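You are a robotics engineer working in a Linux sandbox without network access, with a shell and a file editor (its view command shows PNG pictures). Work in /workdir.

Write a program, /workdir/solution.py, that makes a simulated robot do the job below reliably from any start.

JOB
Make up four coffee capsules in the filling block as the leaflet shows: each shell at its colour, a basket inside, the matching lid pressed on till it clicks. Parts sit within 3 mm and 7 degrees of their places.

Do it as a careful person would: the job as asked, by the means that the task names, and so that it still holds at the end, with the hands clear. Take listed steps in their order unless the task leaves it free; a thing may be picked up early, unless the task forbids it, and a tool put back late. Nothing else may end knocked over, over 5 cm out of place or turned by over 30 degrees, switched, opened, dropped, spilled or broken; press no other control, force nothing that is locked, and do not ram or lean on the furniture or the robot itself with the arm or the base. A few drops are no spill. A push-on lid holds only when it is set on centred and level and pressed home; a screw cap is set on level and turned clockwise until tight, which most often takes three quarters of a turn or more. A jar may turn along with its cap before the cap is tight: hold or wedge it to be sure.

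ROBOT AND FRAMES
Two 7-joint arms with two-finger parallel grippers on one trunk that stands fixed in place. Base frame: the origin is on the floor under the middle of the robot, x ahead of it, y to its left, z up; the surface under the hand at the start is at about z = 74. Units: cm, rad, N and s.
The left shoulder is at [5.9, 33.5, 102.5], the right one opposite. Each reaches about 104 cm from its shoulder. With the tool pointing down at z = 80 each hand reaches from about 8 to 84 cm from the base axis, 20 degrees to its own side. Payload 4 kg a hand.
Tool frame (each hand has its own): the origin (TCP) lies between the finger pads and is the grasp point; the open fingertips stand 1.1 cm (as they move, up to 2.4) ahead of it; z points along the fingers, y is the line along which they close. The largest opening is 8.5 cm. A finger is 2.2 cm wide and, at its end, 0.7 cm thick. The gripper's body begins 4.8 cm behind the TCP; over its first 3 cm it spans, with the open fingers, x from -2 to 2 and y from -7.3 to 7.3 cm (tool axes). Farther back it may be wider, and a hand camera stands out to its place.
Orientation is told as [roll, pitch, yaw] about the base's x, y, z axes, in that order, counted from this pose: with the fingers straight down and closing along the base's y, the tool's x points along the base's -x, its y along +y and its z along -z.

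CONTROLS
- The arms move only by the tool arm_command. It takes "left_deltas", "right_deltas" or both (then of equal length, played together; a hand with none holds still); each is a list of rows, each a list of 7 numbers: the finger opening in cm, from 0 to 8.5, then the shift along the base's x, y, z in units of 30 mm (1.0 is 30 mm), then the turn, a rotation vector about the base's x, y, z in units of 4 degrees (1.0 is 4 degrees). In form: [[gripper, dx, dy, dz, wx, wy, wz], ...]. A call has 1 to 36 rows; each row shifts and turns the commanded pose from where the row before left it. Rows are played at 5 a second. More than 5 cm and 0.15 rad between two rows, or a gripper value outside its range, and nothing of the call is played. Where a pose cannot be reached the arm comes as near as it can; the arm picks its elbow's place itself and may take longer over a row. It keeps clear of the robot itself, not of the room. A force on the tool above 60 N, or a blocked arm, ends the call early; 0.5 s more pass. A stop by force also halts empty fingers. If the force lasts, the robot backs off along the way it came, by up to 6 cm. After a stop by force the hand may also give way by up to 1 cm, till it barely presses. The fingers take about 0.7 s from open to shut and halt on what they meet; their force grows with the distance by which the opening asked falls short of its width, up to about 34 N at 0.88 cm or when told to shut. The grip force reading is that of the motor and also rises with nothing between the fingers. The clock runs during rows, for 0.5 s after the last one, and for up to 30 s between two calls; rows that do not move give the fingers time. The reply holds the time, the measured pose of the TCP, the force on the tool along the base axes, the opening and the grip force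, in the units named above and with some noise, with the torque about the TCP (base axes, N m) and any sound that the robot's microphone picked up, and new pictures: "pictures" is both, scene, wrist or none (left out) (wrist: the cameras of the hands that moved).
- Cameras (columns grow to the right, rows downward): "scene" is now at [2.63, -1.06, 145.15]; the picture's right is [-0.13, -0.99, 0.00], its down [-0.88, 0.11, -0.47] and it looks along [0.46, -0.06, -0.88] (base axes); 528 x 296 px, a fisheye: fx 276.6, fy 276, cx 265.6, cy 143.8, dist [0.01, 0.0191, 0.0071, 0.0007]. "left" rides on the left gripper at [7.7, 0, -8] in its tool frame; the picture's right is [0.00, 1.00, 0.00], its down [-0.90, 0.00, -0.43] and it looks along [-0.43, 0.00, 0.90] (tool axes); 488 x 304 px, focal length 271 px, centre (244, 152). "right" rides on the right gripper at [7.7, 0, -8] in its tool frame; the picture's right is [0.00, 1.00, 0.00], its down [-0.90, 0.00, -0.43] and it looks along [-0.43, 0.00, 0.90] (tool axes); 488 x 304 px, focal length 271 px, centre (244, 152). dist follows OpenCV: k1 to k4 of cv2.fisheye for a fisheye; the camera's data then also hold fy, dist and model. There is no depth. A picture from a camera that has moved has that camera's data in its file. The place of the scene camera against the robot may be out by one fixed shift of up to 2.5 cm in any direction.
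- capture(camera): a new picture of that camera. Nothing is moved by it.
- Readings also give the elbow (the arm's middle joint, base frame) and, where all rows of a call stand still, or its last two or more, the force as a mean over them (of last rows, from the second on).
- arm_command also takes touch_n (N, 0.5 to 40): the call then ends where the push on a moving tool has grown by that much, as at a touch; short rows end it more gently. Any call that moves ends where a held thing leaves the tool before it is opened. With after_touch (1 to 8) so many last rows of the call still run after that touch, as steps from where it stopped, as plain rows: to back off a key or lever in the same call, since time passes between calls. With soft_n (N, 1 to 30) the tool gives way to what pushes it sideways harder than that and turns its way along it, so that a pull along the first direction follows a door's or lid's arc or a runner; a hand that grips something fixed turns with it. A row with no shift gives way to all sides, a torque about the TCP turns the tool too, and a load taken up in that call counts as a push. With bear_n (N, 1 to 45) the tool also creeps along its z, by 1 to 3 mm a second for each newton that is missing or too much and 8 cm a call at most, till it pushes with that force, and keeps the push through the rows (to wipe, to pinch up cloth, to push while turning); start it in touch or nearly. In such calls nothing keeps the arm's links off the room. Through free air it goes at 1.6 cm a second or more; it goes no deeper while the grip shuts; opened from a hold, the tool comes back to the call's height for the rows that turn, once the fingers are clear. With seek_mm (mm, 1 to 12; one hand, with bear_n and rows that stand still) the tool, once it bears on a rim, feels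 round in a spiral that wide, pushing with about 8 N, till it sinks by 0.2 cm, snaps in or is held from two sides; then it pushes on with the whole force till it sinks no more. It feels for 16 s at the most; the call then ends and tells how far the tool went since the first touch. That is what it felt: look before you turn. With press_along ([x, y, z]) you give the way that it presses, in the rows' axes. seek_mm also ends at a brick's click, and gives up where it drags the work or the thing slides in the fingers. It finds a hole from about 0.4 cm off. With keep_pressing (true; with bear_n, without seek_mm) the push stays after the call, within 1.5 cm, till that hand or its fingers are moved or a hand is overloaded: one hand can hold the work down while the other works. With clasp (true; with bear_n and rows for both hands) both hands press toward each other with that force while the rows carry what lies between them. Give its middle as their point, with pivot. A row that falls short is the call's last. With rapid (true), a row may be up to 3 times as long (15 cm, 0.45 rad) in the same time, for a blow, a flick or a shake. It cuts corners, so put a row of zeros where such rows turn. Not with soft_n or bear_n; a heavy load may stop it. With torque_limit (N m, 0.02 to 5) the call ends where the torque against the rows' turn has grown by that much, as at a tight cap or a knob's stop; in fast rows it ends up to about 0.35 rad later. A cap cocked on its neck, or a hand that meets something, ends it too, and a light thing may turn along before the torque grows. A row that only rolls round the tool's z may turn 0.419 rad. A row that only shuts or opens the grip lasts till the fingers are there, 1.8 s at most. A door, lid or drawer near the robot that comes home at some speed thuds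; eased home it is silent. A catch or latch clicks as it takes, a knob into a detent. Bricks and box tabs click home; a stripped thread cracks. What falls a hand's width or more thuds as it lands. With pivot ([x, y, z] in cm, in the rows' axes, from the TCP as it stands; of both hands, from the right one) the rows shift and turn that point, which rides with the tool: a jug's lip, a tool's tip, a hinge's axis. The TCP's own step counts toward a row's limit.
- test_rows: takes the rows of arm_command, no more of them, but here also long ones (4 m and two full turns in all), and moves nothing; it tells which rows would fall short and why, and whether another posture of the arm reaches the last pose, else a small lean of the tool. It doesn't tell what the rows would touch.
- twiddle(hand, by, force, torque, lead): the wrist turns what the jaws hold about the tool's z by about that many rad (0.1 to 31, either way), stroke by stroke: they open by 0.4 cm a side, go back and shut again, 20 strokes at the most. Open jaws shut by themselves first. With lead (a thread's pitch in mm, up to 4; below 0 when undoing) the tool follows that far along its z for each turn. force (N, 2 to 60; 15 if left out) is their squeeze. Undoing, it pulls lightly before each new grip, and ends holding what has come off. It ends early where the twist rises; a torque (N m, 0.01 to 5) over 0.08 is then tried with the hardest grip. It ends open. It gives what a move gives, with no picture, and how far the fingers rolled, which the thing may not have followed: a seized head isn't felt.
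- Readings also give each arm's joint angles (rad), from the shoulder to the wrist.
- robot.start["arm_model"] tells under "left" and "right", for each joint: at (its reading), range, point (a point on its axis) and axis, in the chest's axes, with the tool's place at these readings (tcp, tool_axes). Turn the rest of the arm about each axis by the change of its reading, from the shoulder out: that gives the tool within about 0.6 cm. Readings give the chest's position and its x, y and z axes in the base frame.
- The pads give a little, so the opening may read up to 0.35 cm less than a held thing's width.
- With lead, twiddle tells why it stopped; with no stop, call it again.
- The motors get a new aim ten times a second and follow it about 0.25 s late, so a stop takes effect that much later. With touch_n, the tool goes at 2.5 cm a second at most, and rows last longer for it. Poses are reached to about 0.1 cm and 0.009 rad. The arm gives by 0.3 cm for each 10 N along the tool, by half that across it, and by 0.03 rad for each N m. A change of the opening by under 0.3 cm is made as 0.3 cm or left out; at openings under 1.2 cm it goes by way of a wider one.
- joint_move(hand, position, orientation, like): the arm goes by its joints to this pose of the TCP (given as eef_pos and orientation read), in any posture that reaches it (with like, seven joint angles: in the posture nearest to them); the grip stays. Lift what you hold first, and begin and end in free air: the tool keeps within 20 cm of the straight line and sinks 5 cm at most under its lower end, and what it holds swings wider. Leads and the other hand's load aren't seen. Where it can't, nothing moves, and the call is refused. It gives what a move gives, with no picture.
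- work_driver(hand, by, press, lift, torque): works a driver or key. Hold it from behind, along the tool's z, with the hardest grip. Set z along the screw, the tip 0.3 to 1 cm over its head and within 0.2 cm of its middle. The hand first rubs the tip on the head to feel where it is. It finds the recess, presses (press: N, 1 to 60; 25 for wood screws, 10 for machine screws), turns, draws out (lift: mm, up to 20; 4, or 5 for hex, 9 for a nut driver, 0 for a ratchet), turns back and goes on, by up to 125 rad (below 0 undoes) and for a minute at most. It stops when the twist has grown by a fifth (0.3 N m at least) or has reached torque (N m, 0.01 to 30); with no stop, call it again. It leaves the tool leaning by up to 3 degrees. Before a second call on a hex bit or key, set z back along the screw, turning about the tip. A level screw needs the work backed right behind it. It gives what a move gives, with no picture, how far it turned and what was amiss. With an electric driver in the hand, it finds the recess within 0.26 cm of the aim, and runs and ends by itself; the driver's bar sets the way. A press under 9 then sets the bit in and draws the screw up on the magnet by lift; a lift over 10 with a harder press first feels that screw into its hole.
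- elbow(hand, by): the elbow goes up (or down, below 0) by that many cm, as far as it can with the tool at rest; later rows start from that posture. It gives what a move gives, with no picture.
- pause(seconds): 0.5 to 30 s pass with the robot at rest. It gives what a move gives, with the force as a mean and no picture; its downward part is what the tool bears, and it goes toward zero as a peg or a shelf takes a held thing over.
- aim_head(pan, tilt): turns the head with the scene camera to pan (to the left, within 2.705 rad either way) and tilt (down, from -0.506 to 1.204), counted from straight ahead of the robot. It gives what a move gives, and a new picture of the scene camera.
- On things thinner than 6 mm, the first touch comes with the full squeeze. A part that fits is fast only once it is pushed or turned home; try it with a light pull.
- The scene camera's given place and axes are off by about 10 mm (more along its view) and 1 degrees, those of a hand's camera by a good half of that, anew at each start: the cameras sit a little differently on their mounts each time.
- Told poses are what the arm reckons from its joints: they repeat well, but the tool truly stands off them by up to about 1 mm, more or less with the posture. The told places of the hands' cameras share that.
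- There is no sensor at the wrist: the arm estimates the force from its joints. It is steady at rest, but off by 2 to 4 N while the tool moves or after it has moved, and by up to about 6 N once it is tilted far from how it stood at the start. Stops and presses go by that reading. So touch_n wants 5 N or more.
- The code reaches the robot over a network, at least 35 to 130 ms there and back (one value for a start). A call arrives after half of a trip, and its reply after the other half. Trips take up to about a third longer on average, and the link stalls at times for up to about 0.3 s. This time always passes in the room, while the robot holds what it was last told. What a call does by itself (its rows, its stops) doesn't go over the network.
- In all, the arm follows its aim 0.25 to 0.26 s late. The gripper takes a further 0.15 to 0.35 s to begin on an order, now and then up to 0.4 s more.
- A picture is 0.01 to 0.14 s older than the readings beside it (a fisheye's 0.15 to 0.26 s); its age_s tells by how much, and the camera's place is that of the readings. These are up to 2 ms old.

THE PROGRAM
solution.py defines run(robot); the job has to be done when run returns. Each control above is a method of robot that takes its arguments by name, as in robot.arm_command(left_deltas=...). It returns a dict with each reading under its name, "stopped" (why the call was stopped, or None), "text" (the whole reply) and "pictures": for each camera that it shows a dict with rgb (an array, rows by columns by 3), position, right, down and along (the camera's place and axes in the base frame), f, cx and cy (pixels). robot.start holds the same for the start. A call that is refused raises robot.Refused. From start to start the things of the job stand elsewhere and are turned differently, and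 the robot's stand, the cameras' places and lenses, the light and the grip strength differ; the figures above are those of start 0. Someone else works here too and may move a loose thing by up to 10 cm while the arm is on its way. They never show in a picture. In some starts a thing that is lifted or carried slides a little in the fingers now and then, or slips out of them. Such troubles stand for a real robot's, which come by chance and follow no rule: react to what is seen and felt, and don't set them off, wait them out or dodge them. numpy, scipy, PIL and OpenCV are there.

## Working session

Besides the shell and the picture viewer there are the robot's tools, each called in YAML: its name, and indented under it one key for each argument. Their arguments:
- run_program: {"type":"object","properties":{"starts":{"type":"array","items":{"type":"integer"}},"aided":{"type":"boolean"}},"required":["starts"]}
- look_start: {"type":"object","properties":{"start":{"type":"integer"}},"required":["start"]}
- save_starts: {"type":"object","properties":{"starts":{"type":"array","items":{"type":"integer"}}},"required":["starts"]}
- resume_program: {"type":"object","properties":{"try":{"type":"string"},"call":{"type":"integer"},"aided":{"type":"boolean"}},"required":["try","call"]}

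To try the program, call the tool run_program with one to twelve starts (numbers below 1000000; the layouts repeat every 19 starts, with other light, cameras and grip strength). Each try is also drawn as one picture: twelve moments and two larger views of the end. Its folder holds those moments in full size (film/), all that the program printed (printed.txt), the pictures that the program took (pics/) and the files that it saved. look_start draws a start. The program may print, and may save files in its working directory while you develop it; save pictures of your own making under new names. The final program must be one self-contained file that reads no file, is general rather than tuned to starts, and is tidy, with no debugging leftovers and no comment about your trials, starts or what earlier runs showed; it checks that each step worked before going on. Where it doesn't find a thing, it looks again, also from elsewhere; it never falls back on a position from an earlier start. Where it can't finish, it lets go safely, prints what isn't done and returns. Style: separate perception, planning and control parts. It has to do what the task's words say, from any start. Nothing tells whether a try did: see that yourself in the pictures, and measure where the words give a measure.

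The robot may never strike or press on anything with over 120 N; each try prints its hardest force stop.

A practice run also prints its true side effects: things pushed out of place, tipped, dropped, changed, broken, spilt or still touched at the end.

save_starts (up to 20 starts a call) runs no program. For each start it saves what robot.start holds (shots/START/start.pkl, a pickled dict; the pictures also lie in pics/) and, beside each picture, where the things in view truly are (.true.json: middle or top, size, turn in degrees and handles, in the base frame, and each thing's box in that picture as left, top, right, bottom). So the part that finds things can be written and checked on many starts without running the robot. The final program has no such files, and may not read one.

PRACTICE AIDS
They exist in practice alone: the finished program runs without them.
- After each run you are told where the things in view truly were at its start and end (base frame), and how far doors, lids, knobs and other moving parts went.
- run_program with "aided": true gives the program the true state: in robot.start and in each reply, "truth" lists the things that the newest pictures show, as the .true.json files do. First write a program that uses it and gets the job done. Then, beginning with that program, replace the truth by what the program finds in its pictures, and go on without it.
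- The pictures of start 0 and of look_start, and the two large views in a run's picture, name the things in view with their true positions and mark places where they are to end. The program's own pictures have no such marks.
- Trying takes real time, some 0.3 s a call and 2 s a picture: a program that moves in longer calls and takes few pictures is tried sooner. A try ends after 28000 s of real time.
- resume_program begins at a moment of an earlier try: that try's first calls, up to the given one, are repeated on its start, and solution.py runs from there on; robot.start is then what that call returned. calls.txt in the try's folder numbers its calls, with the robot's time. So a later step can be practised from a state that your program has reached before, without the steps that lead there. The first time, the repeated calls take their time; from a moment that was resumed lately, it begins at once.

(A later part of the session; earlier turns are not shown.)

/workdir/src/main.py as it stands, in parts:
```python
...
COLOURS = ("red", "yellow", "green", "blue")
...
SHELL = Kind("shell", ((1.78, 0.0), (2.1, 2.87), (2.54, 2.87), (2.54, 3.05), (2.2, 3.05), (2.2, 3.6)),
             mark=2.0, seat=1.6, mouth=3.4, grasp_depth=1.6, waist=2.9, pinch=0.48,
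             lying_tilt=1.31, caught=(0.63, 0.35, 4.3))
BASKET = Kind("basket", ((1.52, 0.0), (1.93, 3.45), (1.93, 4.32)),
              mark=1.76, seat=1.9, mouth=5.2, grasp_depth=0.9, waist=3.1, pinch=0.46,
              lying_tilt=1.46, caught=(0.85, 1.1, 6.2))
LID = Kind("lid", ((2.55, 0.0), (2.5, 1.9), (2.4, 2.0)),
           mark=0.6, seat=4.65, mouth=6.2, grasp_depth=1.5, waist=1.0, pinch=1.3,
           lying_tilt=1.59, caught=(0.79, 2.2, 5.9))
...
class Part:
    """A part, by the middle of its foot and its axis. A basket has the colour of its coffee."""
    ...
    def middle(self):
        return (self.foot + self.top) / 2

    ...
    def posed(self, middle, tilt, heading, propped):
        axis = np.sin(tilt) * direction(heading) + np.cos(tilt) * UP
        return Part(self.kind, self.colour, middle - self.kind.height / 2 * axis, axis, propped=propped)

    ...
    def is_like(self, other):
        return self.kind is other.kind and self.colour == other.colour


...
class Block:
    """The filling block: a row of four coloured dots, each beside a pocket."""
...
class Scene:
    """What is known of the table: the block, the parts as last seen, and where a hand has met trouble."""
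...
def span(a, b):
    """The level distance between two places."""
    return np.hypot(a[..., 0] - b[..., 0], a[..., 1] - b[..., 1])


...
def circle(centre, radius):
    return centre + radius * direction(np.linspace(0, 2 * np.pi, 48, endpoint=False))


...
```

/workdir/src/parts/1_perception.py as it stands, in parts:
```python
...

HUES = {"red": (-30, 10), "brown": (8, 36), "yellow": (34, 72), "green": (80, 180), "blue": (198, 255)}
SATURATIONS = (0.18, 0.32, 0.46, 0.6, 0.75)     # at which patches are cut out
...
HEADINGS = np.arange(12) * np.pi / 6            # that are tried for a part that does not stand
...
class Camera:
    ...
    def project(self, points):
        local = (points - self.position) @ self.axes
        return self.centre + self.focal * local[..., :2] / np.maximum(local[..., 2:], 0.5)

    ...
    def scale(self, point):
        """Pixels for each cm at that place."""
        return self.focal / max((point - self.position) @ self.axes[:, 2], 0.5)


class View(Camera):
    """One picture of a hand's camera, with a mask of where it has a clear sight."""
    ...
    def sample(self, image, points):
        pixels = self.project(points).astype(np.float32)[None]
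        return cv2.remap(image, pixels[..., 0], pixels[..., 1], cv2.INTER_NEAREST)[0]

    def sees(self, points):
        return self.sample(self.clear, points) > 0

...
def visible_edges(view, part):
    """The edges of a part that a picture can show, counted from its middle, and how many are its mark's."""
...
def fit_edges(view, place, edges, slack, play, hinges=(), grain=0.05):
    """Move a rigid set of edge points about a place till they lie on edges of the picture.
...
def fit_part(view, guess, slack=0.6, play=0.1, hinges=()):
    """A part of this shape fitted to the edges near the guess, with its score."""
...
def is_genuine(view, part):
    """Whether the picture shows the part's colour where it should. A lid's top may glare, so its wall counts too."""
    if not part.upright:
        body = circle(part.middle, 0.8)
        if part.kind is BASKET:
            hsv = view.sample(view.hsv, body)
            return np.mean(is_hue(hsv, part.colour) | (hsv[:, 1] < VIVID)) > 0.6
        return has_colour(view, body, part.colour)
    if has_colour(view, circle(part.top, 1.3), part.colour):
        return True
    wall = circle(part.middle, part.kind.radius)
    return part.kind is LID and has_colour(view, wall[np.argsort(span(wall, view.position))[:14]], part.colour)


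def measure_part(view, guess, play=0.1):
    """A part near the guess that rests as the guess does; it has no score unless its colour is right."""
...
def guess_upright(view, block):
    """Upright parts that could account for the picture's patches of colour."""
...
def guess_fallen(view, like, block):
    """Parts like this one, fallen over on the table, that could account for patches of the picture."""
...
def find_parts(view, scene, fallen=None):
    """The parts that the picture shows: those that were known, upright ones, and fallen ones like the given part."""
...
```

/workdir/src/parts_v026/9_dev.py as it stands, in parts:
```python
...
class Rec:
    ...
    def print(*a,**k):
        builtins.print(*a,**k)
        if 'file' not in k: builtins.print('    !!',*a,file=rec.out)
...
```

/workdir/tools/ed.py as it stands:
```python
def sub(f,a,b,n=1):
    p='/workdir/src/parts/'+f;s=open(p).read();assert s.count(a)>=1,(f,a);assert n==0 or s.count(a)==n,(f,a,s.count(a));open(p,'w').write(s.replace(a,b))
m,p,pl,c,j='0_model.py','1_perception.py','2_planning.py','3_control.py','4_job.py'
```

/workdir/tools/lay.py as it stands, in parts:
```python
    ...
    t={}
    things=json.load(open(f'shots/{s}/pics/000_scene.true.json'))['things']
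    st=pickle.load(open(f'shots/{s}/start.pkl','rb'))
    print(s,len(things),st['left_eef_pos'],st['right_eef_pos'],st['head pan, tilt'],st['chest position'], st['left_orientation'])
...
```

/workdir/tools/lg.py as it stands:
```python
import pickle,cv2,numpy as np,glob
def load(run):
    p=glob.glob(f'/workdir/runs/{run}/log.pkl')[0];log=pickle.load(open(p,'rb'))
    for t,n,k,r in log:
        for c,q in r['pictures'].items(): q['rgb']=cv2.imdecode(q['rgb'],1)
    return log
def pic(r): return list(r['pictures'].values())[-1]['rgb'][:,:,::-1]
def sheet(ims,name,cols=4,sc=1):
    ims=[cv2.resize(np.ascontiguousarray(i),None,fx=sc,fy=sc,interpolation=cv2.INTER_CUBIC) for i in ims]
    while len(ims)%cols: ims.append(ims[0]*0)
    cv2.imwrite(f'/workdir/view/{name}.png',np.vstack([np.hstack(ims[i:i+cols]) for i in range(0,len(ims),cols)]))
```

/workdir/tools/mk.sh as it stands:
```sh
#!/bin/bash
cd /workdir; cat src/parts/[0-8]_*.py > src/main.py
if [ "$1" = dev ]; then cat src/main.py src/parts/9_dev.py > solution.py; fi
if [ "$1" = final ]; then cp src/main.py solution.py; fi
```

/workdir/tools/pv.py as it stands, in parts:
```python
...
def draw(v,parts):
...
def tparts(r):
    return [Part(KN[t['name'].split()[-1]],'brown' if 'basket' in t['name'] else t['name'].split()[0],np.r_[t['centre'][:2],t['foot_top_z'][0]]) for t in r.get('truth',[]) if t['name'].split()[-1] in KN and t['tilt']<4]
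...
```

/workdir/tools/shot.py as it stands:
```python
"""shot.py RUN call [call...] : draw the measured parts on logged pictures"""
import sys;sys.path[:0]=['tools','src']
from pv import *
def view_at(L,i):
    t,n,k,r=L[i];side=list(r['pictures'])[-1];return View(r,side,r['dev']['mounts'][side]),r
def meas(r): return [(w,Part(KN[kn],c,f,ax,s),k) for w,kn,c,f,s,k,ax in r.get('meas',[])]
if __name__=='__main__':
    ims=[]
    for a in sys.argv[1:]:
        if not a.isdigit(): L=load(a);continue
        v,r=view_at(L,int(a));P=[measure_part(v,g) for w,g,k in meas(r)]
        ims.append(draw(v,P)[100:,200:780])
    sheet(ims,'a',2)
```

```bash
cd /workdir && cat > /tmp/v4.py <<'E'
import sys;sys.path[:0]=['tools','src']
from shot import *
ims=[]
for run,I in (('028_start11',[292,677,508,315]),('028_start12',[642,])):
    L=load(run)
    if run.endswith('12'): I=I+[i for i,(t,n,k,r) in enumerate(L) if 'red lid' in t and 'still' in t and i>660][3:4]
    for i in I:
        v,r=view_at(L,i);P=[]
        for w,g,k in meas(r):
            q=fit_part(v,g,**k);P.append(q)
            pts=circle(q.top,1.3) if q.upright else circle(q.middle,.8);h=v.sample(v.hsv,pts)
            print(run,i,g.kind.name,g.colour,'raw %.2f'%q.score,'hsv',np.percentile(h,[10,50,90],axis=0).T.round(2).tolist(),'seen',v.sees(pts).mean())
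        ims.append(draw(v,P[-1:])[100:,200:780][::1,::1])
sheet(ims,'a',3,.7)
E
python3 /tmp/v4.py
```

```text
028_start11 292 shell blue raw 0.69 hsv [[228.92, 248.58, 256.61], [0.4, 0.57, 0.74], [0.16, 0.23, 0.31]] seen 1.0
028_start11 677 lid green raw 0.93 hsv [[89.22, 103.73, 110.24], [0.29, 0.37, 0.42], [0.74, 0.78, 0.86]] seen 1.0
028_start11 508 basket brown raw 0.48 hsv [[181.96, 239.4, 249.73], [0.04, 0.54, 0.83], [0.17, 0.27, 0.45]] seen 1.0
028_start11 508 shell blue raw 0.50 hsv [[53.44, 236.13, 245.28], [0.01, 0.6, 0.82], [0.17, 0.25, 0.92]] seen 1.0
028_start12 642 lid red raw 1.00 hsv [[9.58, 122.01, 358.32], [0.35, 0.84, 0.91], [0.03, 0.28, 0.36]] seen 1.0
028_start12 687 lid red raw 0.46 hsv [[355.84, 356.62, 357.61], [0.95, 0.97, 0.98], [0.34, 0.35, 0.36]] seen 1.0
```

View /workdir/view/a.png

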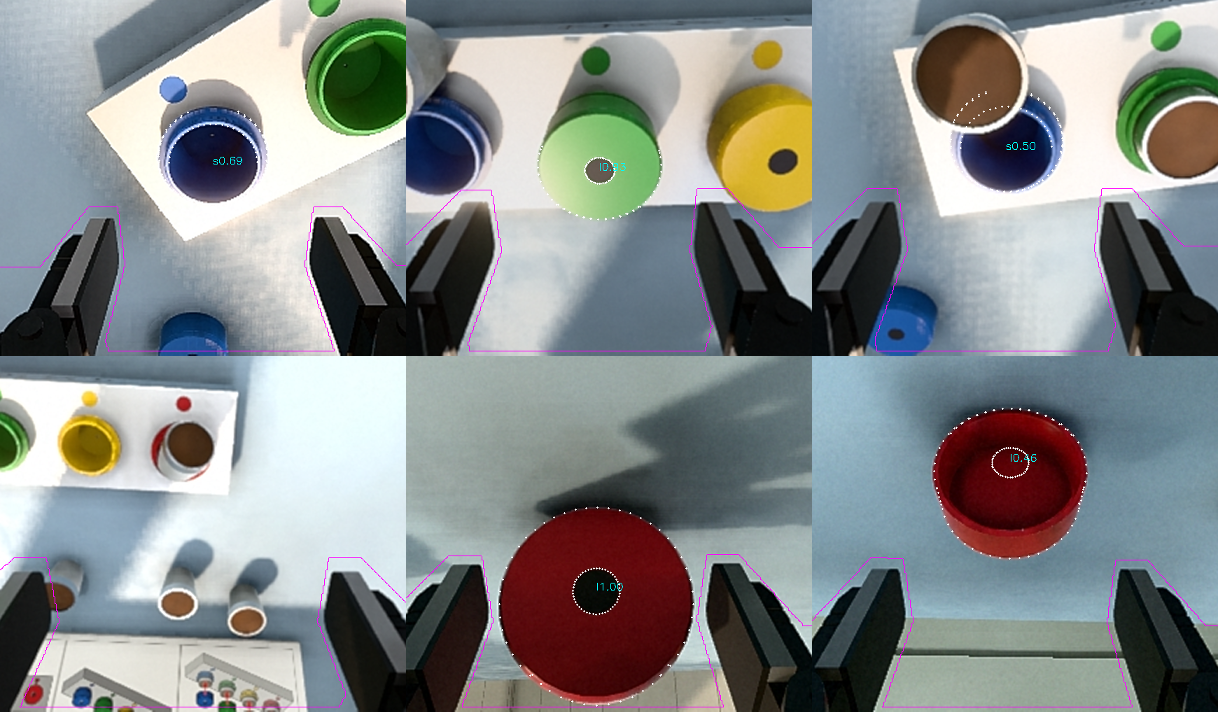

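```bash
cd /workdir && cat > /tmp/v5.py <<'E'
import sys;sys.path[:0]=['tools','src']
from shot import *
L=load('028_start11');v,r=view_at(L,677)
w,g,k=meas(r)[0];q=fit_part(v,g,**k)
wall=circle(q.middle,q.kind.radius);pts=wall[np.argsort(span(wall,v.position))[:14]]
print(v.sample(v.hsv,pts).round(2).T,v.project(pts).round(0).T)
print(v.picture['rgb'][int(v.project(pts[0])[1])-8:int(v.project(pts[0])[1])+10,int(v.project(pts[0])[0])])
E
python3 /tmp/v5.py; grep -h "score 0.00" runs/022_*/trace.txt runs/021_*/trace.txt runs/02[3478]_*/trace.txt | grep -E "still_there|in_place" | awk '{gsub(/[\[\]]/," "); if ($7*$7+$8*$8<0.02) print $2,$3}' | sort | uniq -c
```

```text
[[121.15 123.13 116.76 124.51 111.34 122.4  106.59 122.19  98.52 125.19  82.59 119.65  63.15 118.25]
 [  0.61   0.64   0.58   0.59   0.51   0.54   0.4    0.5    0.31   0.43   0.25   0.31   0.19   0.27]
 [  0.33   0.33   0.33   0.35   0.32   0.35   0.33   0.36   0.37   0.34   0.39   0.34   0.46   0.4 ]] [[239. 245. 233. 251. 228. 257. 222. 262. 217. 267. 212. 271. 207. 274.]
 [123. 123. 123. 125. 124. 127. 126. 129. 128. 133. 131. 136. 134. 140.]]
[[ 52  72  50]
 [ 46  79  44]
 [ 20  62  19]
 [ 16  61  15]
 [ 34  82  33]
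 [ 35  85  35]
 [ 32  84  33]
 [ 32  83  32]
 [ 33  85  34]
 [ 33  85  34]
 [ 34  87  35]
 [ 35  88  37]
 [ 40  94  44]
 [ 46 102  51]
 [ 35  94  41]
 [ 31  95  36]
 [ 28  91  29]
 [ 63 126  58]]
     21 in_place basket
     13 in_place lid
     67 in_place shell
      4 still_there lid
      2 still_there shell
```

save_starts:
  starts: [1000,1001,1002,1003,1004,1005,1006,1007,1008,1009,1010,1011,1012,1013,1014,1015,1016,1017,1018,1019]

```text
shots/1000: start.pkl, pics/000_scene.true.json, pics/000_right.true.json, pics/000_left.true.json
shots/1001: start.pkl, pics/000_scene.true.json, pics/000_right.true.json, pics/000_left.true.json
shots/1002: start.pkl, pics/000_scene.true.json, pics/000_right.true.json, pics/000_left.true.json
shots/1003: start.pkl, pics/000_scene.true.json, pics/000_right.true.json, pics/000_left.true.json
shots/1004: start.pkl, pics/000_scene.true.json, pics/000_right.true.json, pics/000_left.true.json
shots/1005: start.pkl, pics/000_scene.true.json, pics/000_right.true.json, pics/000_left.true.json
shots/1006: start.pkl, pics/000_scene.true.json, pics/000_right.true.json, pics/000_left.true.json
shots/1007: start.pkl, pics/000_scene.true.json, pics/000_right.true.json, pics/000_left.true.json
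shots/1008: start.pkl, pics/000_scene.true.json, pics/000_right.true.json, pics/000_left.true.json
shots/1009: start.pkl, pics/000_scene.true.json, pics/000_right.true.json, pics/000_left.true.json
shots/1010: start.pkl, pics/000_scene.true.json, pics/000_right.true.json, pics/000_left.true.json
shots/1011: start.pkl, pics/000_scene.true.json, pics/000_right.true.json, pics/000_left.true.json
shots/1012: start.pkl, pics/000_scene.true.json, pics/000_right.true.json, pics/000_left.true.json
shots/1013: start.pkl, pics/000_scene.true.json, pics/000_right.true.json, pics/000_left.true.json
shots/1014: start.pkl, pics/000_scene.true.json, pics/000_right.true.json, pics/000_left.true.json
shots/1015: start.pkl, pics/000_scene.true.json, pics/000_right.true.json, pics/000_left.true.json
shots/1016: start.pkl, pics/000_scene.true.json, pics/000_right.true.json, pics/000_left.true.json
shots/1017: start.pkl, pics/000_scene.true.json, pics/000_right.true.json, pics/000_left.true.json
shots/1018: start.pkl, pics/000_scene.true.json, pics/000_right.true.json, pics/000_left.true.json
shots/1019: start.pkl, pics/000_scene.true.json, pics/000_right.true.json, pics/000_left.true.json
```

```bash
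cd /workdir && ls shots | wc -l; ls shots/1000 shots/1000/pics; head -c 700 shots/1000/pics/*left.true.json; ls tools
```

```text
39
shots/1000:
pics
start.pkl

shots/1000/pics:
000_left.json
000_left.png
000_left.true.json
000_right.json
000_right.png
000_right.true.json
000_scene.json
000_scene.png
000_scene.true.json
{"time_s": 0.0, "things": [{"name": "filling block", "centre": [53.4, 0.3, 75.7], "size": [31.0, 9.0, 3.4], "yaw": -95.0, "tilt": 0, "foot_top_z": [74.0, 77.4], "box": [53, 102, 278, 181]}, {"name": "red capsule shell", "centre": [57.5, 23.3, 75.8], "size": [5.1, 5.1, 3.6], "yaw": -120.0, "tilt": 0, "foot_top_z": [74.0, 77.6], "box": [305, 152, 340, 185]}, {"name": "filled coffee basket", "centre": [66.5, 12.2, 76.2], "size": [3.9, 3.9, 4.3], "yaw": 103.0, "tilt": 0, "foot_top_z": [74.0, 78.3], "box": [237, 200, 261, 233]}, {"name": "yellow capsule shell", "centre": [45.6, 27.1, 75.8], "size": [5.1, 5.1, 3.6], "yaw": 93.0, "tilt": 0, "foot_top_z": [74.0, 77.6], "box": [341, 73, 382, 112]}, {askew.py
base.py
cal0.py
ed.py
ev.py
ev1.py
ev2.py
ev3.py
ev4.py
hook1.py
hook1b.py
hook2.py
hook3.py
hook4.py
hs.py
last_hooked.py
lay.py
lg.py
mk.sh
mkp.sh
prof.py
pv.py
scores.py
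shot.py
sm.py
```

save_starts:
  starts: [1020,1021,1022,1023,1024,1025,1026,1027,1028,1029,1030,1031,1032,1033,1034,1035,1036,1037,1038,1039]

```text
shots/1020: start.pkl, pics/000_scene.true.json, pics/000_right.true.json, pics/000_left.true.json
shots/1021: start.pkl, pics/000_scene.true.json, pics/000_right.true.json, pics/000_left.true.json
shots/1022: start.pkl, pics/000_scene.true.json, pics/000_right.true.json, pics/000_left.true.json
shots/1023: start.pkl, pics/000_scene.true.json, pics/000_right.true.json, pics/000_left.true.json
shots/1024: start.pkl, pics/000_scene.true.json, pics/000_right.true.json, pics/000_left.true.json
shots/1025: start.pkl, pics/000_scene.true.json, pics/000_right.true.json, pics/000_left.true.json
shots/1026: start.pkl, pics/000_scene.true.json, pics/000_right.true.json, pics/000_left.true.json
shots/1027: start.pkl, pics/000_scene.true.json, pics/000_right.true.json, pics/000_left.true.json
shots/1028: start.pkl, pics/000_scene.true.json, pics/000_right.true.json, pics/000_left.true.json
shots/1029: start.pkl, pics/000_scene.true.json, pics/000_right.true.json, pics/000_left.true.json
shots/1030: start.pkl, pics/000_scene.true.json, pics/000_right.true.json, pics/000_left.true.json
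shots/1031: start.pkl, pics/000_scene.true.json, pics/000_right.true.json, pics/000_left.true.json
shots/1032: start.pkl, pics/000_scene.true.json, pics/000_right.true.json, pics/000_left.true.json
shots/1033: start.pkl, pics/000_scene.true.json, pics/000_right.true.json, pics/000_left.true.json
shots/1034: start.pkl, pics/000_scene.true.json, pics/000_right.true.json, pics/000_left.true.json
shots/1035: start.pkl, pics/000_scene.true.json, pics/000_right.true.json, pics/000_left.true.json
shots/1036: start.pkl, pics/000_scene.true.json, pics/000_right.true.json, pics/000_left.true.json
shots/1037: start.pkl, pics/000_scene.true.json, pics/000_right.true.json, pics/000_left.true.json
shots/1038: start.pkl, pics/000_scene.true.json, pics/000_right.true.json, pics/000_left.true.json
shots/1039: start.pkl, pics/000_scene.true.json, pics/000_right.true.json, pics/000_left.true.json
```

save_starts:
  starts: [1040,1041,1042,1043,1044,1045,1046,1047,1048,1049,1050,1051,1052,1053,1054,1055,1056,1057,1058,1059]

```text
shots/1040: start.pkl, pics/000_scene.true.json, pics/000_right.true.json, pics/000_left.true.json
shots/1041: start.pkl, pics/000_scene.true.json, pics/000_right.true.json, pics/000_left.true.json
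shots/1042: start.pkl, pics/000_scene.true.json, pics/000_right.true.json, pics/000_left.true.json
shots/1043: start.pkl, pics/000_scene.true.json, pics/000_right.true.json, pics/000_left.true.json
shots/1044: start.pkl, pics/000_scene.true.json, pics/000_right.true.json, pics/000_left.true.json
shots/1045: start.pkl, pics/000_scene.true.json, pics/000_right.true.json, pics/000_left.true.json
shots/1046: start.pkl, pics/000_scene.true.json, pics/000_right.true.json, pics/000_left.true.json
shots/1047: start.pkl, pics/000_scene.true.json, pics/000_right.true.json, pics/000_left.true.json
shots/1048: start.pkl, pics/000_scene.true.json, pics/000_right.true.json, pics/000_left.true.json
shots/1049: start.pkl, pics/000_scene.true.json, pics/000_right.true.json, pics/000_left.true.json
shots/1050: start.pkl, pics/000_scene.true.json, pics/000_right.true.json, pics/000_left.true.json
shots/1051: start.pkl, pics/000_scene.true.json, pics/000_right.true.json, pics/000_left.true.json
shots/1052: start.pkl, pics/000_scene.true.json, pics/000_right.true.json, pics/000_left.true.json
shots/1053: start.pkl, pics/000_scene.true.json, pics/000_right.true.json, pics/000_left.true.json
shots/1054: start.pkl, pics/000_scene.true.json, pics/000_right.true.json, pics/000_left.true.json
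shots/1055: start.pkl, pics/000_scene.true.json, pics/000_right.true.json, pics/000_left.true.json
shots/1056: start.pkl, pics/000_scene.true.json, pics/000_right.true.json, pics/000_left.true.json
shots/1057: start.pkl, pics/000_scene.true.json, pics/000_right.true.json, pics/000_left.true.json
shots/1058: start.pkl, pics/000_scene.true.json, pics/000_right.true.json, pics/000_left.true.json
shots/1059: start.pkl, pics/000_scene.true.json, pics/000_right.true.json, pics/000_left.true.json
```

save_starts:
  starts: [1060,1061,1062,1063,1064,1065,1066,1067,1068,1069,1070,1071,1072,1073,1074,1075,1076,1077,1078,1079]

```text
shots/1060: start.pkl, pics/000_scene.true.json, pics/000_right.true.json, pics/000_left.true.json
shots/1061: start.pkl, pics/000_scene.true.json, pics/000_right.true.json, pics/000_left.true.json
shots/1062: start.pkl, pics/000_scene.true.json, pics/000_right.true.json, pics/000_left.true.json
shots/1063: start.pkl, pics/000_scene.true.json, pics/000_right.true.json, pics/000_left.true.json
shots/1064: start.pkl, pics/000_scene.true.json, pics/000_right.true.json, pics/000_left.true.json
shots/1065: start.pkl, pics/000_scene.true.json, pics/000_right.true.json, pics/000_left.true.json
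shots/1066: start.pkl, pics/000_scene.true.json, pics/000_right.true.json, pics/000_left.true.json
shots/1067: start.pkl, pics/000_scene.true.json, pics/000_right.true.json, pics/000_left.true.json
shots/1068: start.pkl, pics/000_scene.true.json, pics/000_right.true.json, pics/000_left.true.json
shots/1069: start.pkl, pics/000_scene.true.json, pics/000_right.true.json, pics/000_left.true.json
shots/1070: start.pkl, pics/000_scene.true.json, pics/000_right.true.json, pics/000_left.true.json
shots/1071: start.pkl, pics/000_scene.true.json, pics/000_right.true.json, pics/000_left.true.json
shots/1072: start.pkl, pics/000_scene.true.json, pics/000_right.true.json, pics/000_left.true.json
shots/1073: start.pkl, pics/000_scene.true.json, pics/000_right.true.json, pics/000_left.true.json
shots/1074: start.pkl, pics/000_scene.true.json, pics/000_right.true.json, pics/000_left.true.json
shots/1075: start.pkl, pics/000_scene.true.json, pics/000_right.true.json, pics/000_left.true.json
shots/1076: start.pkl, pics/000_scene.true.json, pics/000_right.true.json, pics/000_left.true.json
shots/1077: start.pkl, pics/000_scene.true.json, pics/000_right.true.json, pics/000_left.true.json
shots/1078: start.pkl, pics/000_scene.true.json, pics/000_right.true.json, pics/000_left.true.json
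shots/1079: start.pkl, pics/000_scene.true.json, pics/000_right.true.json, pics/000_left.true.json
```

```bash
cd /workdir && python3 - <<'E'
import sys;sys.path[:0]=['tools']
from ed import *
sub(p,'"blue": (198, 255)','"blue": (198, 270)')
sub(p,'view.position))[:14]]','view.position))[:9]]')
E
tools/mk.sh; cat > tools/lights.py <<'E'
import sys;sys.path[:0]=['tools','src']
from pv import *
import json,collections
stats=collections.defaultdict(list);miss=[];ims=[];n=0;false=[]
for d in sorted(glob.glob('shots/*'),key=lambda d:int(d[6:])):
    r=pickle.load(open(d+'/start.pkl','rb'))
    for side in('left','right'):
        v=View(r,side,np.zeros(6));T=json.load(open(f'{d}/pics/000_{side}.true.json'))['things']
        TS=json.load(open(f'{d}/pics/000_scene.true.json'))['things']
        b=[t for t in TS+T if 'block' in t['name']][0];a=np.radians(b['yaw'])
        B=Block(np.r_[b['centre'][:2],77.4]-3.25*np.array([-np.sin(a),np.cos(a),0]),a,COLOURS)
        P=find_parts(v,Scene(B));TP=tparts({'truth':T})
        for p in P:
            if not any(t.is_like(p) and span(t.middle,p.middle)<2.5 for t in TP): false.append((d,side,p.kind.name,p.colour,p.middle.round(1),round(p.score,2)))
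        for t in TP:
            if v.sees(circle(t.top,t.kind.radius+1)).mean()<1 or v.sees(circle(t.foot,t.kind.radius+1)).mean()<1: continue
            n+=1;m=[p for p in P if p.is_like(t) and span(p.middle,t.middle)<2.5]
            if m:
                h=v.sample(v.hsv,circle(m[0].top,1.3));h[:,0]=(h[:,0]+60)%360-60
                stats[t.kind.name,t.colour].append([*np.median(h,axis=0),m[0].score])
            else:
                c=v.project(t.middle);s=v.scale(t.middle);miss.append((d,side,t.kind.name,t.colour))
                im=cv2.getRectSubPix(v.picture['rgb'][:,:,::-1].copy(),(int(10*s),int(10*s)),tuple(map(float,c)));im=cv2.resize(im,(140,140),interpolation=cv2.INTER_CUBIC)
                cv2.putText(im,f'{d[6:]}{side[0]} {s:.0f}',(2,12),0,.4,(255,0,255),1);ims.append(im)
print(n,'parts',len(miss),'missed',collections.Counter(m[2:] for m in miss));print('false',false)
for k,s in sorted(stats.items()):
    s=np.array(s);print(k,len(s),'hue',np.percentile(s[:,0],[0,5,95,100]).round(),'sat',np.percentile(s[:,1],[0,5]).round(2),'val',np.percentile(s[:,2],[0,100]).round(2),'score',np.percentile(s[:,3],[0,5,50]).round(2))
if ims: sheet(ims[:48],'a',8)
E
python3 tools/lights.py
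```

```text
914 parts 64 missed Counter({('basket', 'brown'): 44, ('shell', 'red'): 5, ('lid', 'green'): 5, ('shell', 'green'): 4, ('shell', 'blue'): 3, ('lid', 'red'): 1, ('lid', 'yellow'): 1, ('shell', 'yellow'): 1})
false [('shots/1005', 'right', 'shell', 'blue', array([ 40.1, -16.4,  75.8]), np.float64(0.67)), ('shots/1014', 'right', 'shell', 'green', array([ 42.9, -29.2,  75.8]), np.float64(0.78)), ('shots/1043', 'right', 'shell', 'blue', array([ 40.6, -16. ,  75.8]), np.float64(0.64)), ('shots/1047', 'right', 'shell', 'red', array([ 35.8, -17.7,  75.8]), np.float64(0.62)), ('shots/1055', 'right', 'shell', 'red', array([62.7, 21.6, 75.8]), np.float64(0.89)), ('shots/1076', 'right', 'shell', 'green', array([ 39.3, -17.6,  75.8]), np.float64(0.72))]
('basket', 'brown') 295 hue [15. 21. 29. 30.] sat [0.35 0.45] val [0.14 0.49] score [0.6  0.64 0.76]
('lid', 'blue') 105 hue [209. 209. 216. 226.] sat [0.31 0.67] val [0.4  0.95] score [0.6  0.76 0.93]
('lid', 'green') 51 hue [115. 118. 140. 143.] sat [0.4  0.46] val [0.4 0.7] score [0.71 0.78 0.94]
('lid', 'red') 72 hue [-8. -6.  1.  4.] sat [0.62 0.73] val [0.4  0.94] score [0.74 0.8  0.93]
('lid', 'yellow') 85 hue [42. 45. 52. 56.] sat [0.26 0.78] val [0.47 1.  ] score [0.6  0.81 0.91]
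('shell', 'blue') 56 hue [210. 211. 219. 220.] sat [0.86 0.95] val [0.13 0.43] score [0.64 0.65 0.83]
('shell', 'green') 57 hue [119. 121. 131. 132.] sat [0.76 0.91] val [0.07 0.29] score [0.67 0.67 0.81]
('shell', 'red') 83 hue [-2. -1.  0.  4.] sat [0.74 0.97] val [0.11 0.48] score [0.61 0.66 0.82]
('shell', 'yellow') 46 hue [39. 41. 49. 51.] sat [0.65 0.75] val [0.26 0.55] score [0.65 0.73 0.89]
```

View /workdir/view/a.png

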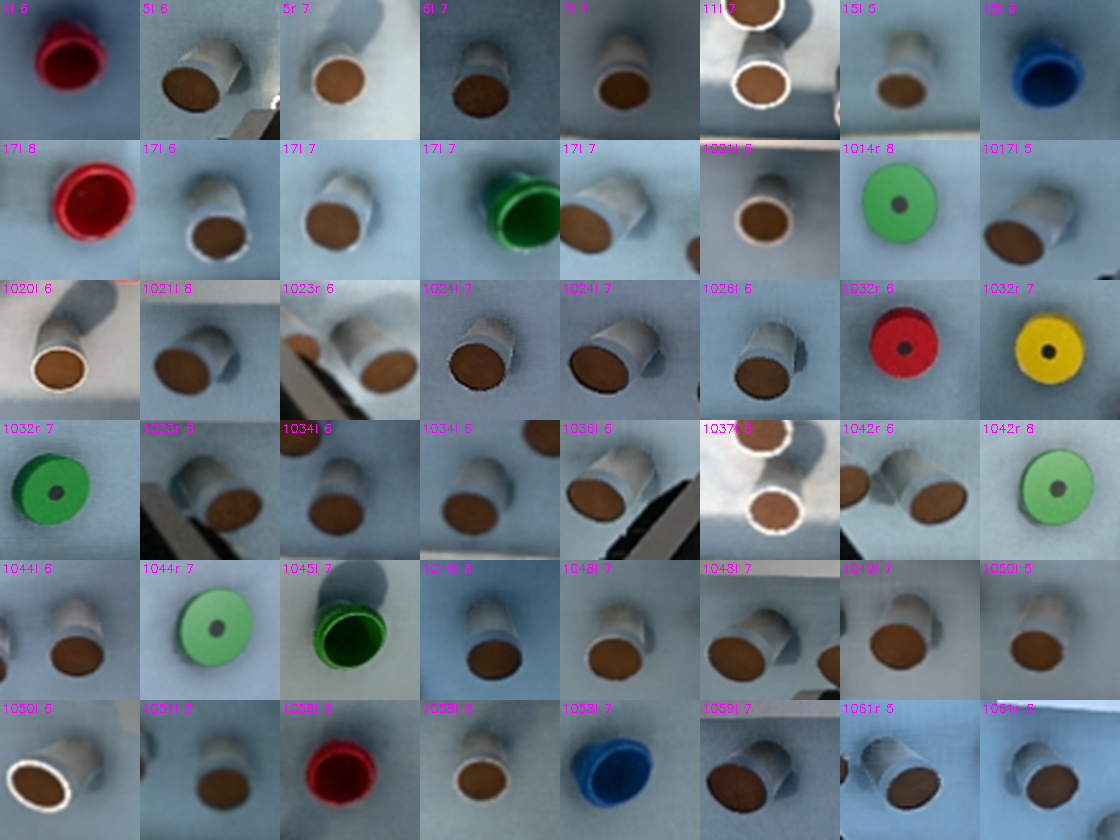

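```bash
cd /workdir && cat > /tmp/v6.py <<'E'
import sys;sys.path[:0]=['tools','src']
from pv import *
import json
ims=[]
for s,side in((1032,'right'),(1014,'right'),(1042,'right'),(1044,'right'),(1076,'right'),(1005,'right'),(1047,'right')):
    d=f'shots/{s}';r=pickle.load(open(d+'/start.pkl','rb'));v=View(r,side,np.zeros(6));T=json.load(open(f'{d}/pics/000_{side}.true.json'))['things']
    B=Block(np.array([90,90,77.4]),0.,COLOURS)
    G=guess_upright(v,B)
    for t in tparts({'truth':T}):
        if t.kind is not LID or v.sees(circle(t.top,3.5)).mean()<1: continue
        out=[]
        for kind in(LID,SHELL):
            F=[fit_part(v,g) for g in G if g.kind is kind and g.colour==t.colour and span(g.middle,t.middle)<3]
            if not F: out.append('none');continue
            q=max(F,key=lambda p:p.score);e,mk=visible_edges(v,q);_,_,seen,m=fit_edges(v,q.middle,e,.2,.1)
            fr=fit_part(v,q,play=3)
            out.append('%s %.2f mark %.2f rest %.2f gen %d free %.2f dz %.1f'%(kind.name,q.score,m[:mk].mean(),m[mk:].mean(),is_genuine(v,q),fr.score,fr.foot[2]-74))
            if kind is LID and q.score<.8:
                c=v.project(q.middle);sc=v.scale(q.middle);ims.append(cv2.resize(cv2.getRectSubPix(v.picture['rgb'][:,:,::-1].copy(),(int(7*sc),int(7*sc)),tuple(map(float,c))),(200,200),interpolation=cv2.INTER_NEAREST))
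        print(s,t.colour,'|'.join(out),v.sample(v.hsv,circle(q.top,1.3)).mean(0).round(2))
sheet(ims,'a',6)
E
python3 /tmp/v6.py
```

```text
1032 red lid 0.52 mark 1.00 rest 0.15 gen 1 free 0.95 dz -2.5|shell 0.50 mark 0.62 rest 0.46 gen 1 free 0.54 dz -1.1 [356.59   0.86   0.63]
1032 yellow lid 0.46 mark 0.69 rest 0.25 gen 1 free 0.83 dz -2.7|shell 0.32 mark 0.83 rest 0.23 gen 1 free 0.79 dz -3.9 [49.99  0.97  0.77]
1032 green lid 0.54 mark 1.00 rest 0.29 gen 1 free 0.99 dz -2.2|shell 0.47 mark 0.33 rest 0.55 gen 1 free 0.44 dz -0.7 [131.16   0.7    0.53]
1032 blue lid 0.60 mark 1.00 rest 0.35 gen 1 free 0.96 dz -2.4|shell 0.46 mark 0.54 rest 0.51 gen 1 free 0.47 dz -1.0 [212.25   0.82   0.66]
1014 red lid 0.96 mark 1.00 rest 0.94 gen 1 free 0.98 dz 0.6|shell 0.58 mark 0.00 rest 0.74 gen 1 free 0.59 dz -0.3 [356.49   0.84   0.72]
1014 yellow lid 0.92 mark 1.00 rest 0.89 gen 1 free 0.92 dz 0.7|shell 0.49 mark 0.00 rest 0.64 gen 1 free 0.62 dz -1.0 [49.63  0.92  0.74]
1014 green lid 0.56 mark 1.00 rest 0.18 gen 1 free 0.99 dz 1.7|shell 0.78 mark 0.00 rest 0.97 gen 1 free 0.80 dz 0.7 [131.98   0.56   0.61]
1014 blue lid 0.87 mark 1.00 rest 0.78 gen 1 free 0.90 dz 0.6|shell 0.53 mark 0.00 rest 0.66 gen 1 free 0.65 dz -1.1 [216.16   0.67   0.81]
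1042 red lid 0.93 mark 1.00 rest 0.87 gen 1 free 1.00 dz -1.1|shell 0.56 mark 0.00 rest 0.69 gen 1 free 0.60 dz -0.3 [142.59   0.84   0.75]
1042 yellow lid 0.86 mark 1.00 rest 0.74 gen 1 free 0.95 dz -1.1|shell 0.40 mark 0.00 rest 0.46 gen 1 free 0.59 dz -1.9 [47.9   0.89  0.67]
1042 green lid 0.90 mark 1.00 rest 0.83 gen 0 free 0.94 dz -0.6|shell 0.68 mark 0.00 rest 0.84 gen 0 free 0.65 dz -0.4 [121.55   0.4    0.68]
1042 blue lid 0.98 mark 1.00 rest 0.97 gen 1 free 0.95 dz -0.8|shell 0.52 mark 0.04 rest 0.65 gen 1 free 0.56 dz 0.9 [211.19   0.82   0.75]
1044 red lid 0.95 mark 1.00 rest 0.90 gen 1 free 0.94 dz -0.1|shell 0.49 mark 0.00 rest 0.63 gen 1 free 0.45 dz 0.4 [356.34   0.85   0.61]
1044 yellow lid 0.94 mark 1.00 rest 0.90 gen 1 free 0.94 dz -0.1|shell 0.40 mark 0.00 rest 0.51 gen 1 free 0.65 dz -1.6 [47.64  0.86  0.92]
1044 green lid 0.85 mark 1.00 rest 0.68 gen 0 free 0.85 dz 0.1|shell 0.53 mark 0.00 rest 0.66 gen 0 free 0.66 dz -1.7 [130.15   0.41   0.65]
1044 blue lid 0.94 mark 1.00 rest 0.90 gen 1 free 0.94 dz -0.1|shell 0.44 mark 0.00 rest 0.57 gen 1 free 0.52 dz -1.2 [213.98   0.78   0.76]
1076 red lid 0.78 mark 1.00 rest 0.59 gen 1 free 0.93 dz -1.4|shell 0.40 mark 0.50 rest 0.38 gen 1 free 0.75 dz -2.8 [1.06 0.87 0.68]
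1076 yellow lid 0.83 mark 1.00 rest 0.72 gen 1 free 0.94 dz -1.3|shell 0.35 mark 0.00 rest 0.45 gen 1 free 0.57 dz -1.7 [46.69  0.87  0.67]
1076 blue lid 0.95 mark 1.00 rest 0.91 gen 1 free 0.94 dz -0.6|shell 0.41 mark 0.00 rest 0.53 gen 1 free 0.43 dz -1.2 [212.1    0.77   0.54]
1005 yellow lid 0.88 mark 1.00 rest 0.80 gen 1 free 0.96 dz -1.1|shell 0.44 mark 0.00 rest 0.59 gen 1 free 0.47 dz -0.3 [52.16  0.9   0.89]
1047 yellow lid 0.97 mark 1.00 rest 0.95 gen 1 free 0.98 dz -1.0|shell 0.48 mark 0.00 rest 0.61 gen 1 free 0.60 dz -1.3 [48.17  0.87  0.61]
1047 green lid 0.99 mark 1.00 rest 0.96 gen 1 free 0.98 dz 0.1|shell 0.72 mark 0.00 rest 0.90 gen 1 free 0.74 dz -0.7 [132.13   0.67   0.48]
1047 blue lid 0.74 mark 1.00 rest 0.55 gen 1 free 0.85 dz -1.0|shell 0.39 mark 0.00 rest 0.53 gen 1 free 0.42 dz 0.4 [211.96   0.86   0.5 ]
```

```bash
cd /workdir && T=runs/028_start12/trace.txt; sed -n '880,1010p;1440,1560p' $T | grep -E "^    (P|!!|M still)|put_down/lower|grip" | sed -E "s/^    P .*('re.l [^']*').*/  P \1/; s/ F \[.*//" | cut -c1-120 | head -90
```

```text
610 1089.5 red lid pick/grip/set_opening l [63.64, 9.23, 77.28] [-0.004, 0.002, 0.108]
614 1099.8 red lid put_down/lower/lower l [38.99, 15.98, 80.98] [0.002, 0.003, 0.01]
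615 1102.9 red lid put_down/lower/lower l [38.97, 16.03, 77.23] [0.002, 0.003, 0.01]
  P 're.l [38.9 16.1 75. ] 0.85 t180 h0'
  P 're.l [39. 16. 75.] 0.91 t180 h0'
    M still_there lid score 0.97 moved [-0.06 -0.04 -0.03] tilt 180.0 err [-0.1  -0.19 -0.05] 180
    M still_there lid score 0.93 moved [ 0.04  0.1  -0.03] tilt 180.0 err [-0.06 -0.09 -0.07] 180
627 1123.0 red lid pick/grip/set_opening l [38.37, 14.99, 76.95] [0.0, -0.595, 1.065]
631 1133.7 red lid put_down/lower/lower l [39.88, 17.83, 77.82] [0.005, 0.971, 1.072]
  P 're.l [38.8 16.2 76.5] 0.86 t91 h-117'
  P 're.l [38.7 16.1 76.5] 0.99 t91 h-119'
    M still_there lid score 1.00 moved [ 0.01  0.01 -0.02] tilt 90.5 err [-0.05 -0.15 -0.1 ] 90
    M still_there lid score 0.00 moved [-0.02 -0.01  0.03] tilt 90.5 err [-0.07 -0.16 -0.07] 90
    !! lid of the red capsule: it has moved
  P 're.l [38.8 16.2 76.5] 0.92 t91 h-118'
  P 're.l [38.7 16.2 76.5] 0.99 t91 h-119'
    M still_there lid score 1.00 moved [ 0.    0.   -0.01] tilt 91.1 err [-0.06 -0.14 -0.09] 90
    M still_there lid score 0.00 moved [-0.04 -0.02  0.03] tilt 91.1 err [-0.11 -0.16 -0.06] 90
    !! lid of the red capsule: it has moved
  P 're.l [38.8 16.2 76.5] 0.98 t91 h-118'
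  P 're.l [38.8 16.3 76.5] 0.94 t91 h-119'
    M still_there lid score 0.91 moved [-0.03 -0.03 -0.02] tilt 91.1 err [-0.   -0.   -0.11] 90
    M still_there lid score 0.94 moved [ 0.01 -0.02 -0.  ] tilt 91.1 err [ 0.   -0.02 -0.12] 90
664 1193.2 red lid pick/grip/set_opening r [38.86, 16.31, 77.7] [-0.001, 0.002, -2.072]
669 1207.7 red lid put_down/lower/lower r [49.1, -31.98, 81.29] [0.005, 0.007, -1.52]
670 1210.8 red lid put_down/lower/lower r [49.12, -31.94, 77.67] [0.003, 0.005, -1.52]
  P 're.l [ 49.1 -31.9  76.5] 1.00 t91 h93'
  P 're.l [ 49.  -31.8  76.5] 0.73 t91 h92'
    M still_there lid score 0.40 moved [ 0.01 -0.01 -0.  ] tilt 91.1 err [-0.04  0.22 -0.1 ] 90
    !! lid of the red capsule: it has moved
  P 're.l [ 49.1 -31.9  76.5] 0.98 t91 h93'
  P 're.l [ 49.  -31.8  76.5] 0.67 t91 h93'
    M still_there lid score 0.53 moved [ 0.01  0.03 -0.01] tilt 91.1 err [-0.05  0.23 -0.09] 90
    M still_there lid score 0.15 moved [-0.    0.06  0.03] tilt 91.1 err [-0.05  0.29 -0.06] 90
    !! lid of the red capsule: it has moved
  P 're.l [ 49.1 -31.8  76.5] 1.00 t91 h93'
  P 're.l [ 49.1 -31.9  76.5] 1.00 t91 h94'
    M still_there lid score 1.00 moved [ 0.02  0.02 -0.  ] tilt 91.1 err [-0.02  0.08 -0.08] 90
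    M still_there lid score 1.00 moved [-0.04 -0.03 -0.  ] tilt 91.1 err [-0.05  0.06 -0.08] 90
700 1262.1 red lid pick/grip/set_opening r [49.07, -31.98, 77.99] [0.0, 0.0, -3.075]
    P ['gr.l [53.4 -3.4 79.7] 1.00', 'bl.l [ 52.8 -10.9  79.7] 0.95']
    P ['gr.l [53.4 -3.4 79.7] 0.99', 'bl.l [ 52.7 -10.8  79.7] 0.98']
  P 're.l [ 47.  -21.7  76.5] 0.73 t91 h105'
    M still_there lid score 0.40 moved [0.03 0.03 0.01] tilt 91.1 err [-0.07  0.13 -0.1 ] 90
    !! lid of the red capsule: it has moved
  P 're.l [ 47.  -21.7  76.5] 1.00 t91 h107'
  P 're.l [ 47.  -21.7  76.5] 0.61 t91 h107'
    M still_there lid score 0.48 moved [ 0.02 -0.01 -0.  ] tilt 91.1 err [-0.08  0.12 -0.09] 90
    !! lid of the red capsule: it has moved
  P 're.l [ 47.1 -21.7  76.5] 0.98 t91 h107'
  P 're.l [ 46.9 -21.8  76.5] 0.99 t91 h108'
    M still_there lid score 1.00 moved [-0.05  0.03 -0.01] tilt 91.1 err [-0.23  0.01 -0.09] 90
    M still_there lid score 0.95 moved [0.03 0.06 0.04] tilt 91.1 err [-0.2   0.07 -0.05] 90
1037 1881.0 red lid pick/grip/set_opening l [46.93, -21.81, 77.77] [0.0, 0.0, 1.874]
1042 1893.5 red lid put_down/lower/lower l [36.88, 12.03, 81.36] [-0.002, -0.002, 0.939]
1043 1896.8 red lid put_down/lower/lower l [36.88, 12.02, 77.71] [-0.002, -0.002, 0.939]
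  P 're.l [36.5 12.  76.5] 0.98 t91 h-126'
  P 're.l [36.5 11.9 76.5] 1.00 t91 h-126'
    M still_there lid score 1.00 moved [-0.01  0.   -0.01] tilt 91.1 err [-0.08 -0.05 -0.09] 90
    M still_there lid score 0.00 moved [-0.04 -0.01  0.04] tilt 91.1 err [-0.12 -0.06 -0.05] 90
    !! lid of the red capsule: it has moved
  P 're.l [36.5 12.  76.5] 0.96 t91 h-125'
  P 're.l [36.5 11.9 76.5] 1.00 t91 h-126'
    M still_there lid score 1.00 moved [-0.02  0.    0.  ] tilt 91.1 err [-0.1  -0.05 -0.07] 90
    M still_there lid score 0.99 moved [ 0.01 -0.01  0.01] tilt 91.1 err [-0.09 -0.06 -0.06] 90
1065 1935.1 red lid pick/grip/set_opening l [36.17, 11.34, 77.62] [0.0, -0.598, 0.944]
1069 1944.8 red lid put_down/lower/lower l [37.11, 12.87, 80.02] [0.002, 0.969, 0.948]
1070 1948.5 red lid put_down/lower/lower l [37.17, 12.87, 76.15] [0.0, 0.969, 0.948]
  P 're.l [36.5 12.1 75. ] 0.84'
    P ['ye.l [53.9  3.9 79.7] 1.00', 'br.b [54.5 11.4 78. ] 0.89']
  P 're.l [36.5 12.1 75. ] 0.91'
    M still_there lid score 0.97 moved [ 0.01 -0.01 -0.02] tilt 0.0 err [-0.11 -0.02 -0.03] 0
    M still_there lid score 0.97 moved [ 0.01 -0.01 -0.01] tilt 0.0 err [-0.1  -0.03 -0.04] 0
1084 1972.8 red lid pick/grip/set_opening l [36.51, 12.11, 76.5] [0.002, -0.004, -0.11]
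```

```bash
cd /workdir && cat > /tmp/v7.py <<'E'
import sys;sys.path[:0]=['tools','src']
from shot import *
L=load('028_start14');ims=[];n=0
for i,(tag,name,kw,r) in enumerate(L):
    if not(r.get('pictures') and tag.startswith('blue basket') and 'look/look' in tag): continue
    T=[t for t in r.get('truth') or [] if 'basket' in t['name'] and t['centre'][2]<77]
    for t in T:
        v,_=view_at(L,i);C=np.array(t['centre']);b=Block(*r['dev']['block'])
        if v.sees(circle(C,3)).mean()<.8: continue
        like=Part(BASKET,'brown',C);G=[g for g in guess_fallen(v,like,b) if span(g.middle,C)<3]
        F=sorted([measure_part(v,g) for g in G],key=lambda p:-p.score)[:1]
        best=max([measure_part(v,like.posed(C,BASKET.lying_tilt,h,False)) for h in HEADINGS],key=lambda p:p.score)
        n+=1
        if n<=18:
            s=v.scale(C);print(i,C,t['tilt'],'s%.0f'%s,len(G),['%.2f'%p.score for p in F],'ideal %.2f h%.0f'%(best.score,np.degrees(best.heading)))
            ims.append(cv2.resize(cv2.getRectSubPix(v.picture['rgb'][:,:,::-1].copy(),(int(14*s),int(14*s)),tuple(map(float,v.project(C)))),(200,200),interpolation=cv2.INTER_CUBIC))
print(n);sheet(ims,'a',6)
E
python3 /tmp/v7.py; grep -E "blue basket.*pick/look|!! basket of the blue" -A1 runs/028_start14/trace.txt | cut -c1-200 | head -20
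```

```text
481 [ 43.4 -20.7  75.8] 84 s6 13 ['0.49'] ideal 0.82 h43
491 [ 43.4 -20.7  75.8] 84 s5 13 ['0.58'] ideal 0.62 h31
495 [ 43.4 -20.7  75.8] 84 s7 0 [] ideal 0.72 h44
498 [ 43.4 -20.7  75.8] 84 s7 13 ['0.39'] ideal 0.82 h39
500 [ 43.4 -20.7  75.8] 84 s6 13 ['0.00'] ideal 0.70 h-52
506 [ 43.4 -20.7  75.8] 84 s7 0 [] ideal 0.84 h42
508 [ 43.4 -20.7  75.8] 84 s6 13 ['0.34'] ideal 0.65 h45
513 [ 43.4 -20.7  75.8] 84 s6 13 ['0.46'] ideal 0.81 h42
523 [ 43.4 -20.7  75.8] 84 s5 13 ['0.54'] ideal 0.70 h44
528 [ 43.4 -20.7  75.8] 84 s7 13 ['0.24'] ideal 0.77 h40
530 [ 43.4 -20.7  75.8] 84 s6 13 ['0.00'] ideal 0.64 h118
536 [ 43.4 -20.7  75.8] 84 s7 0 [] ideal 0.83 h41
538 [ 43.4 -20.7  75.8] 84 s6 13 ['0.36'] ideal 0.67 h45
548 [ 43.4 -20.7  75.8] 84 s7 13 ['0.00'] ideal 0.70 h39
550 [ 43.4 -20.7  75.8] 84 s6 13 ['0.00'] ideal 0.60 h-41
558 [ 43.4 -20.7  75.8] 84 s6 13 ['0.37'] ideal 0.62 h-47
563 [ 43.4 -20.7  75.8] 84 s6 13 ['0.50'] ideal 0.78 h43
573 [ 43.4 -20.7  75.8] 84 s5 13 ['0.52'] ideal 0.65 h31
32
476 843.1 blue basket pick/look/look r [67.74, 9.01, 85.94] [-0.005, -0.3, -0.131] F [1.2, 1.4, -1.2] gap 5.24 0.0  
    P []
    !! basket of the blue capsule: it is no longer where it was seen
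477 845.0 blue basket choose_part/travel/go r [59.03, 3.44, 100.0] [0.007, -0.005, 0.305] F [2.9, 1.1, -2.2] gap 8.51 0.1  
--
541 1017.6 blue basket pick/look/look l [77.32, 2.51, 85.85] [-0.004, -0.3, -0.042] F [1.0, -0.8, -0.1] gap 6.25 0.1  
    P []
    !! basket of the blue capsule: it is no longer where it was seen
542 1020.0 blue basket choose_part/travel/go l [66.55, 7.22, 100.1] [0.002, 0.0, -0.114] F [-0.2, 0.6, -0.3] gap 8.51 0.0  
--
    !! basket of the blue capsule: it was not found within reach
547 1035.0 blue basket choose_part/travel/go r [40.03, -3.89, 110.08] [0.0, -0.004, 0.412] F [1.2, -0.7, -0.5] gap 8.51 0.1  
--
    !! basket of the blue capsule: it was not found within reach
606 1195.1 red lid park/travel/go l [35.87, 48.03, 99.95] [0.0, 0.002, 0.752] F [-0.9, -0.9, -0.9] gap 8.51 0.1  
--
852 1669.9 blue basket pick/look/look l [45.01, -19.44, 86.06] [0.004, 0.902, 0.719] F [-0.1, 1.7, -1.1] gap 5.24 0.1  
    P ['br.b [ 43.5 -20.8  75.8] 0.89 t84 h43']
--
872 1714.7 blue basket pick/look/look r [43.4, -20.9, 85.94] [0.004, 0.002, -0.177] F [2.3, -1.1, 0.8] gap 5.24 0.1  
```

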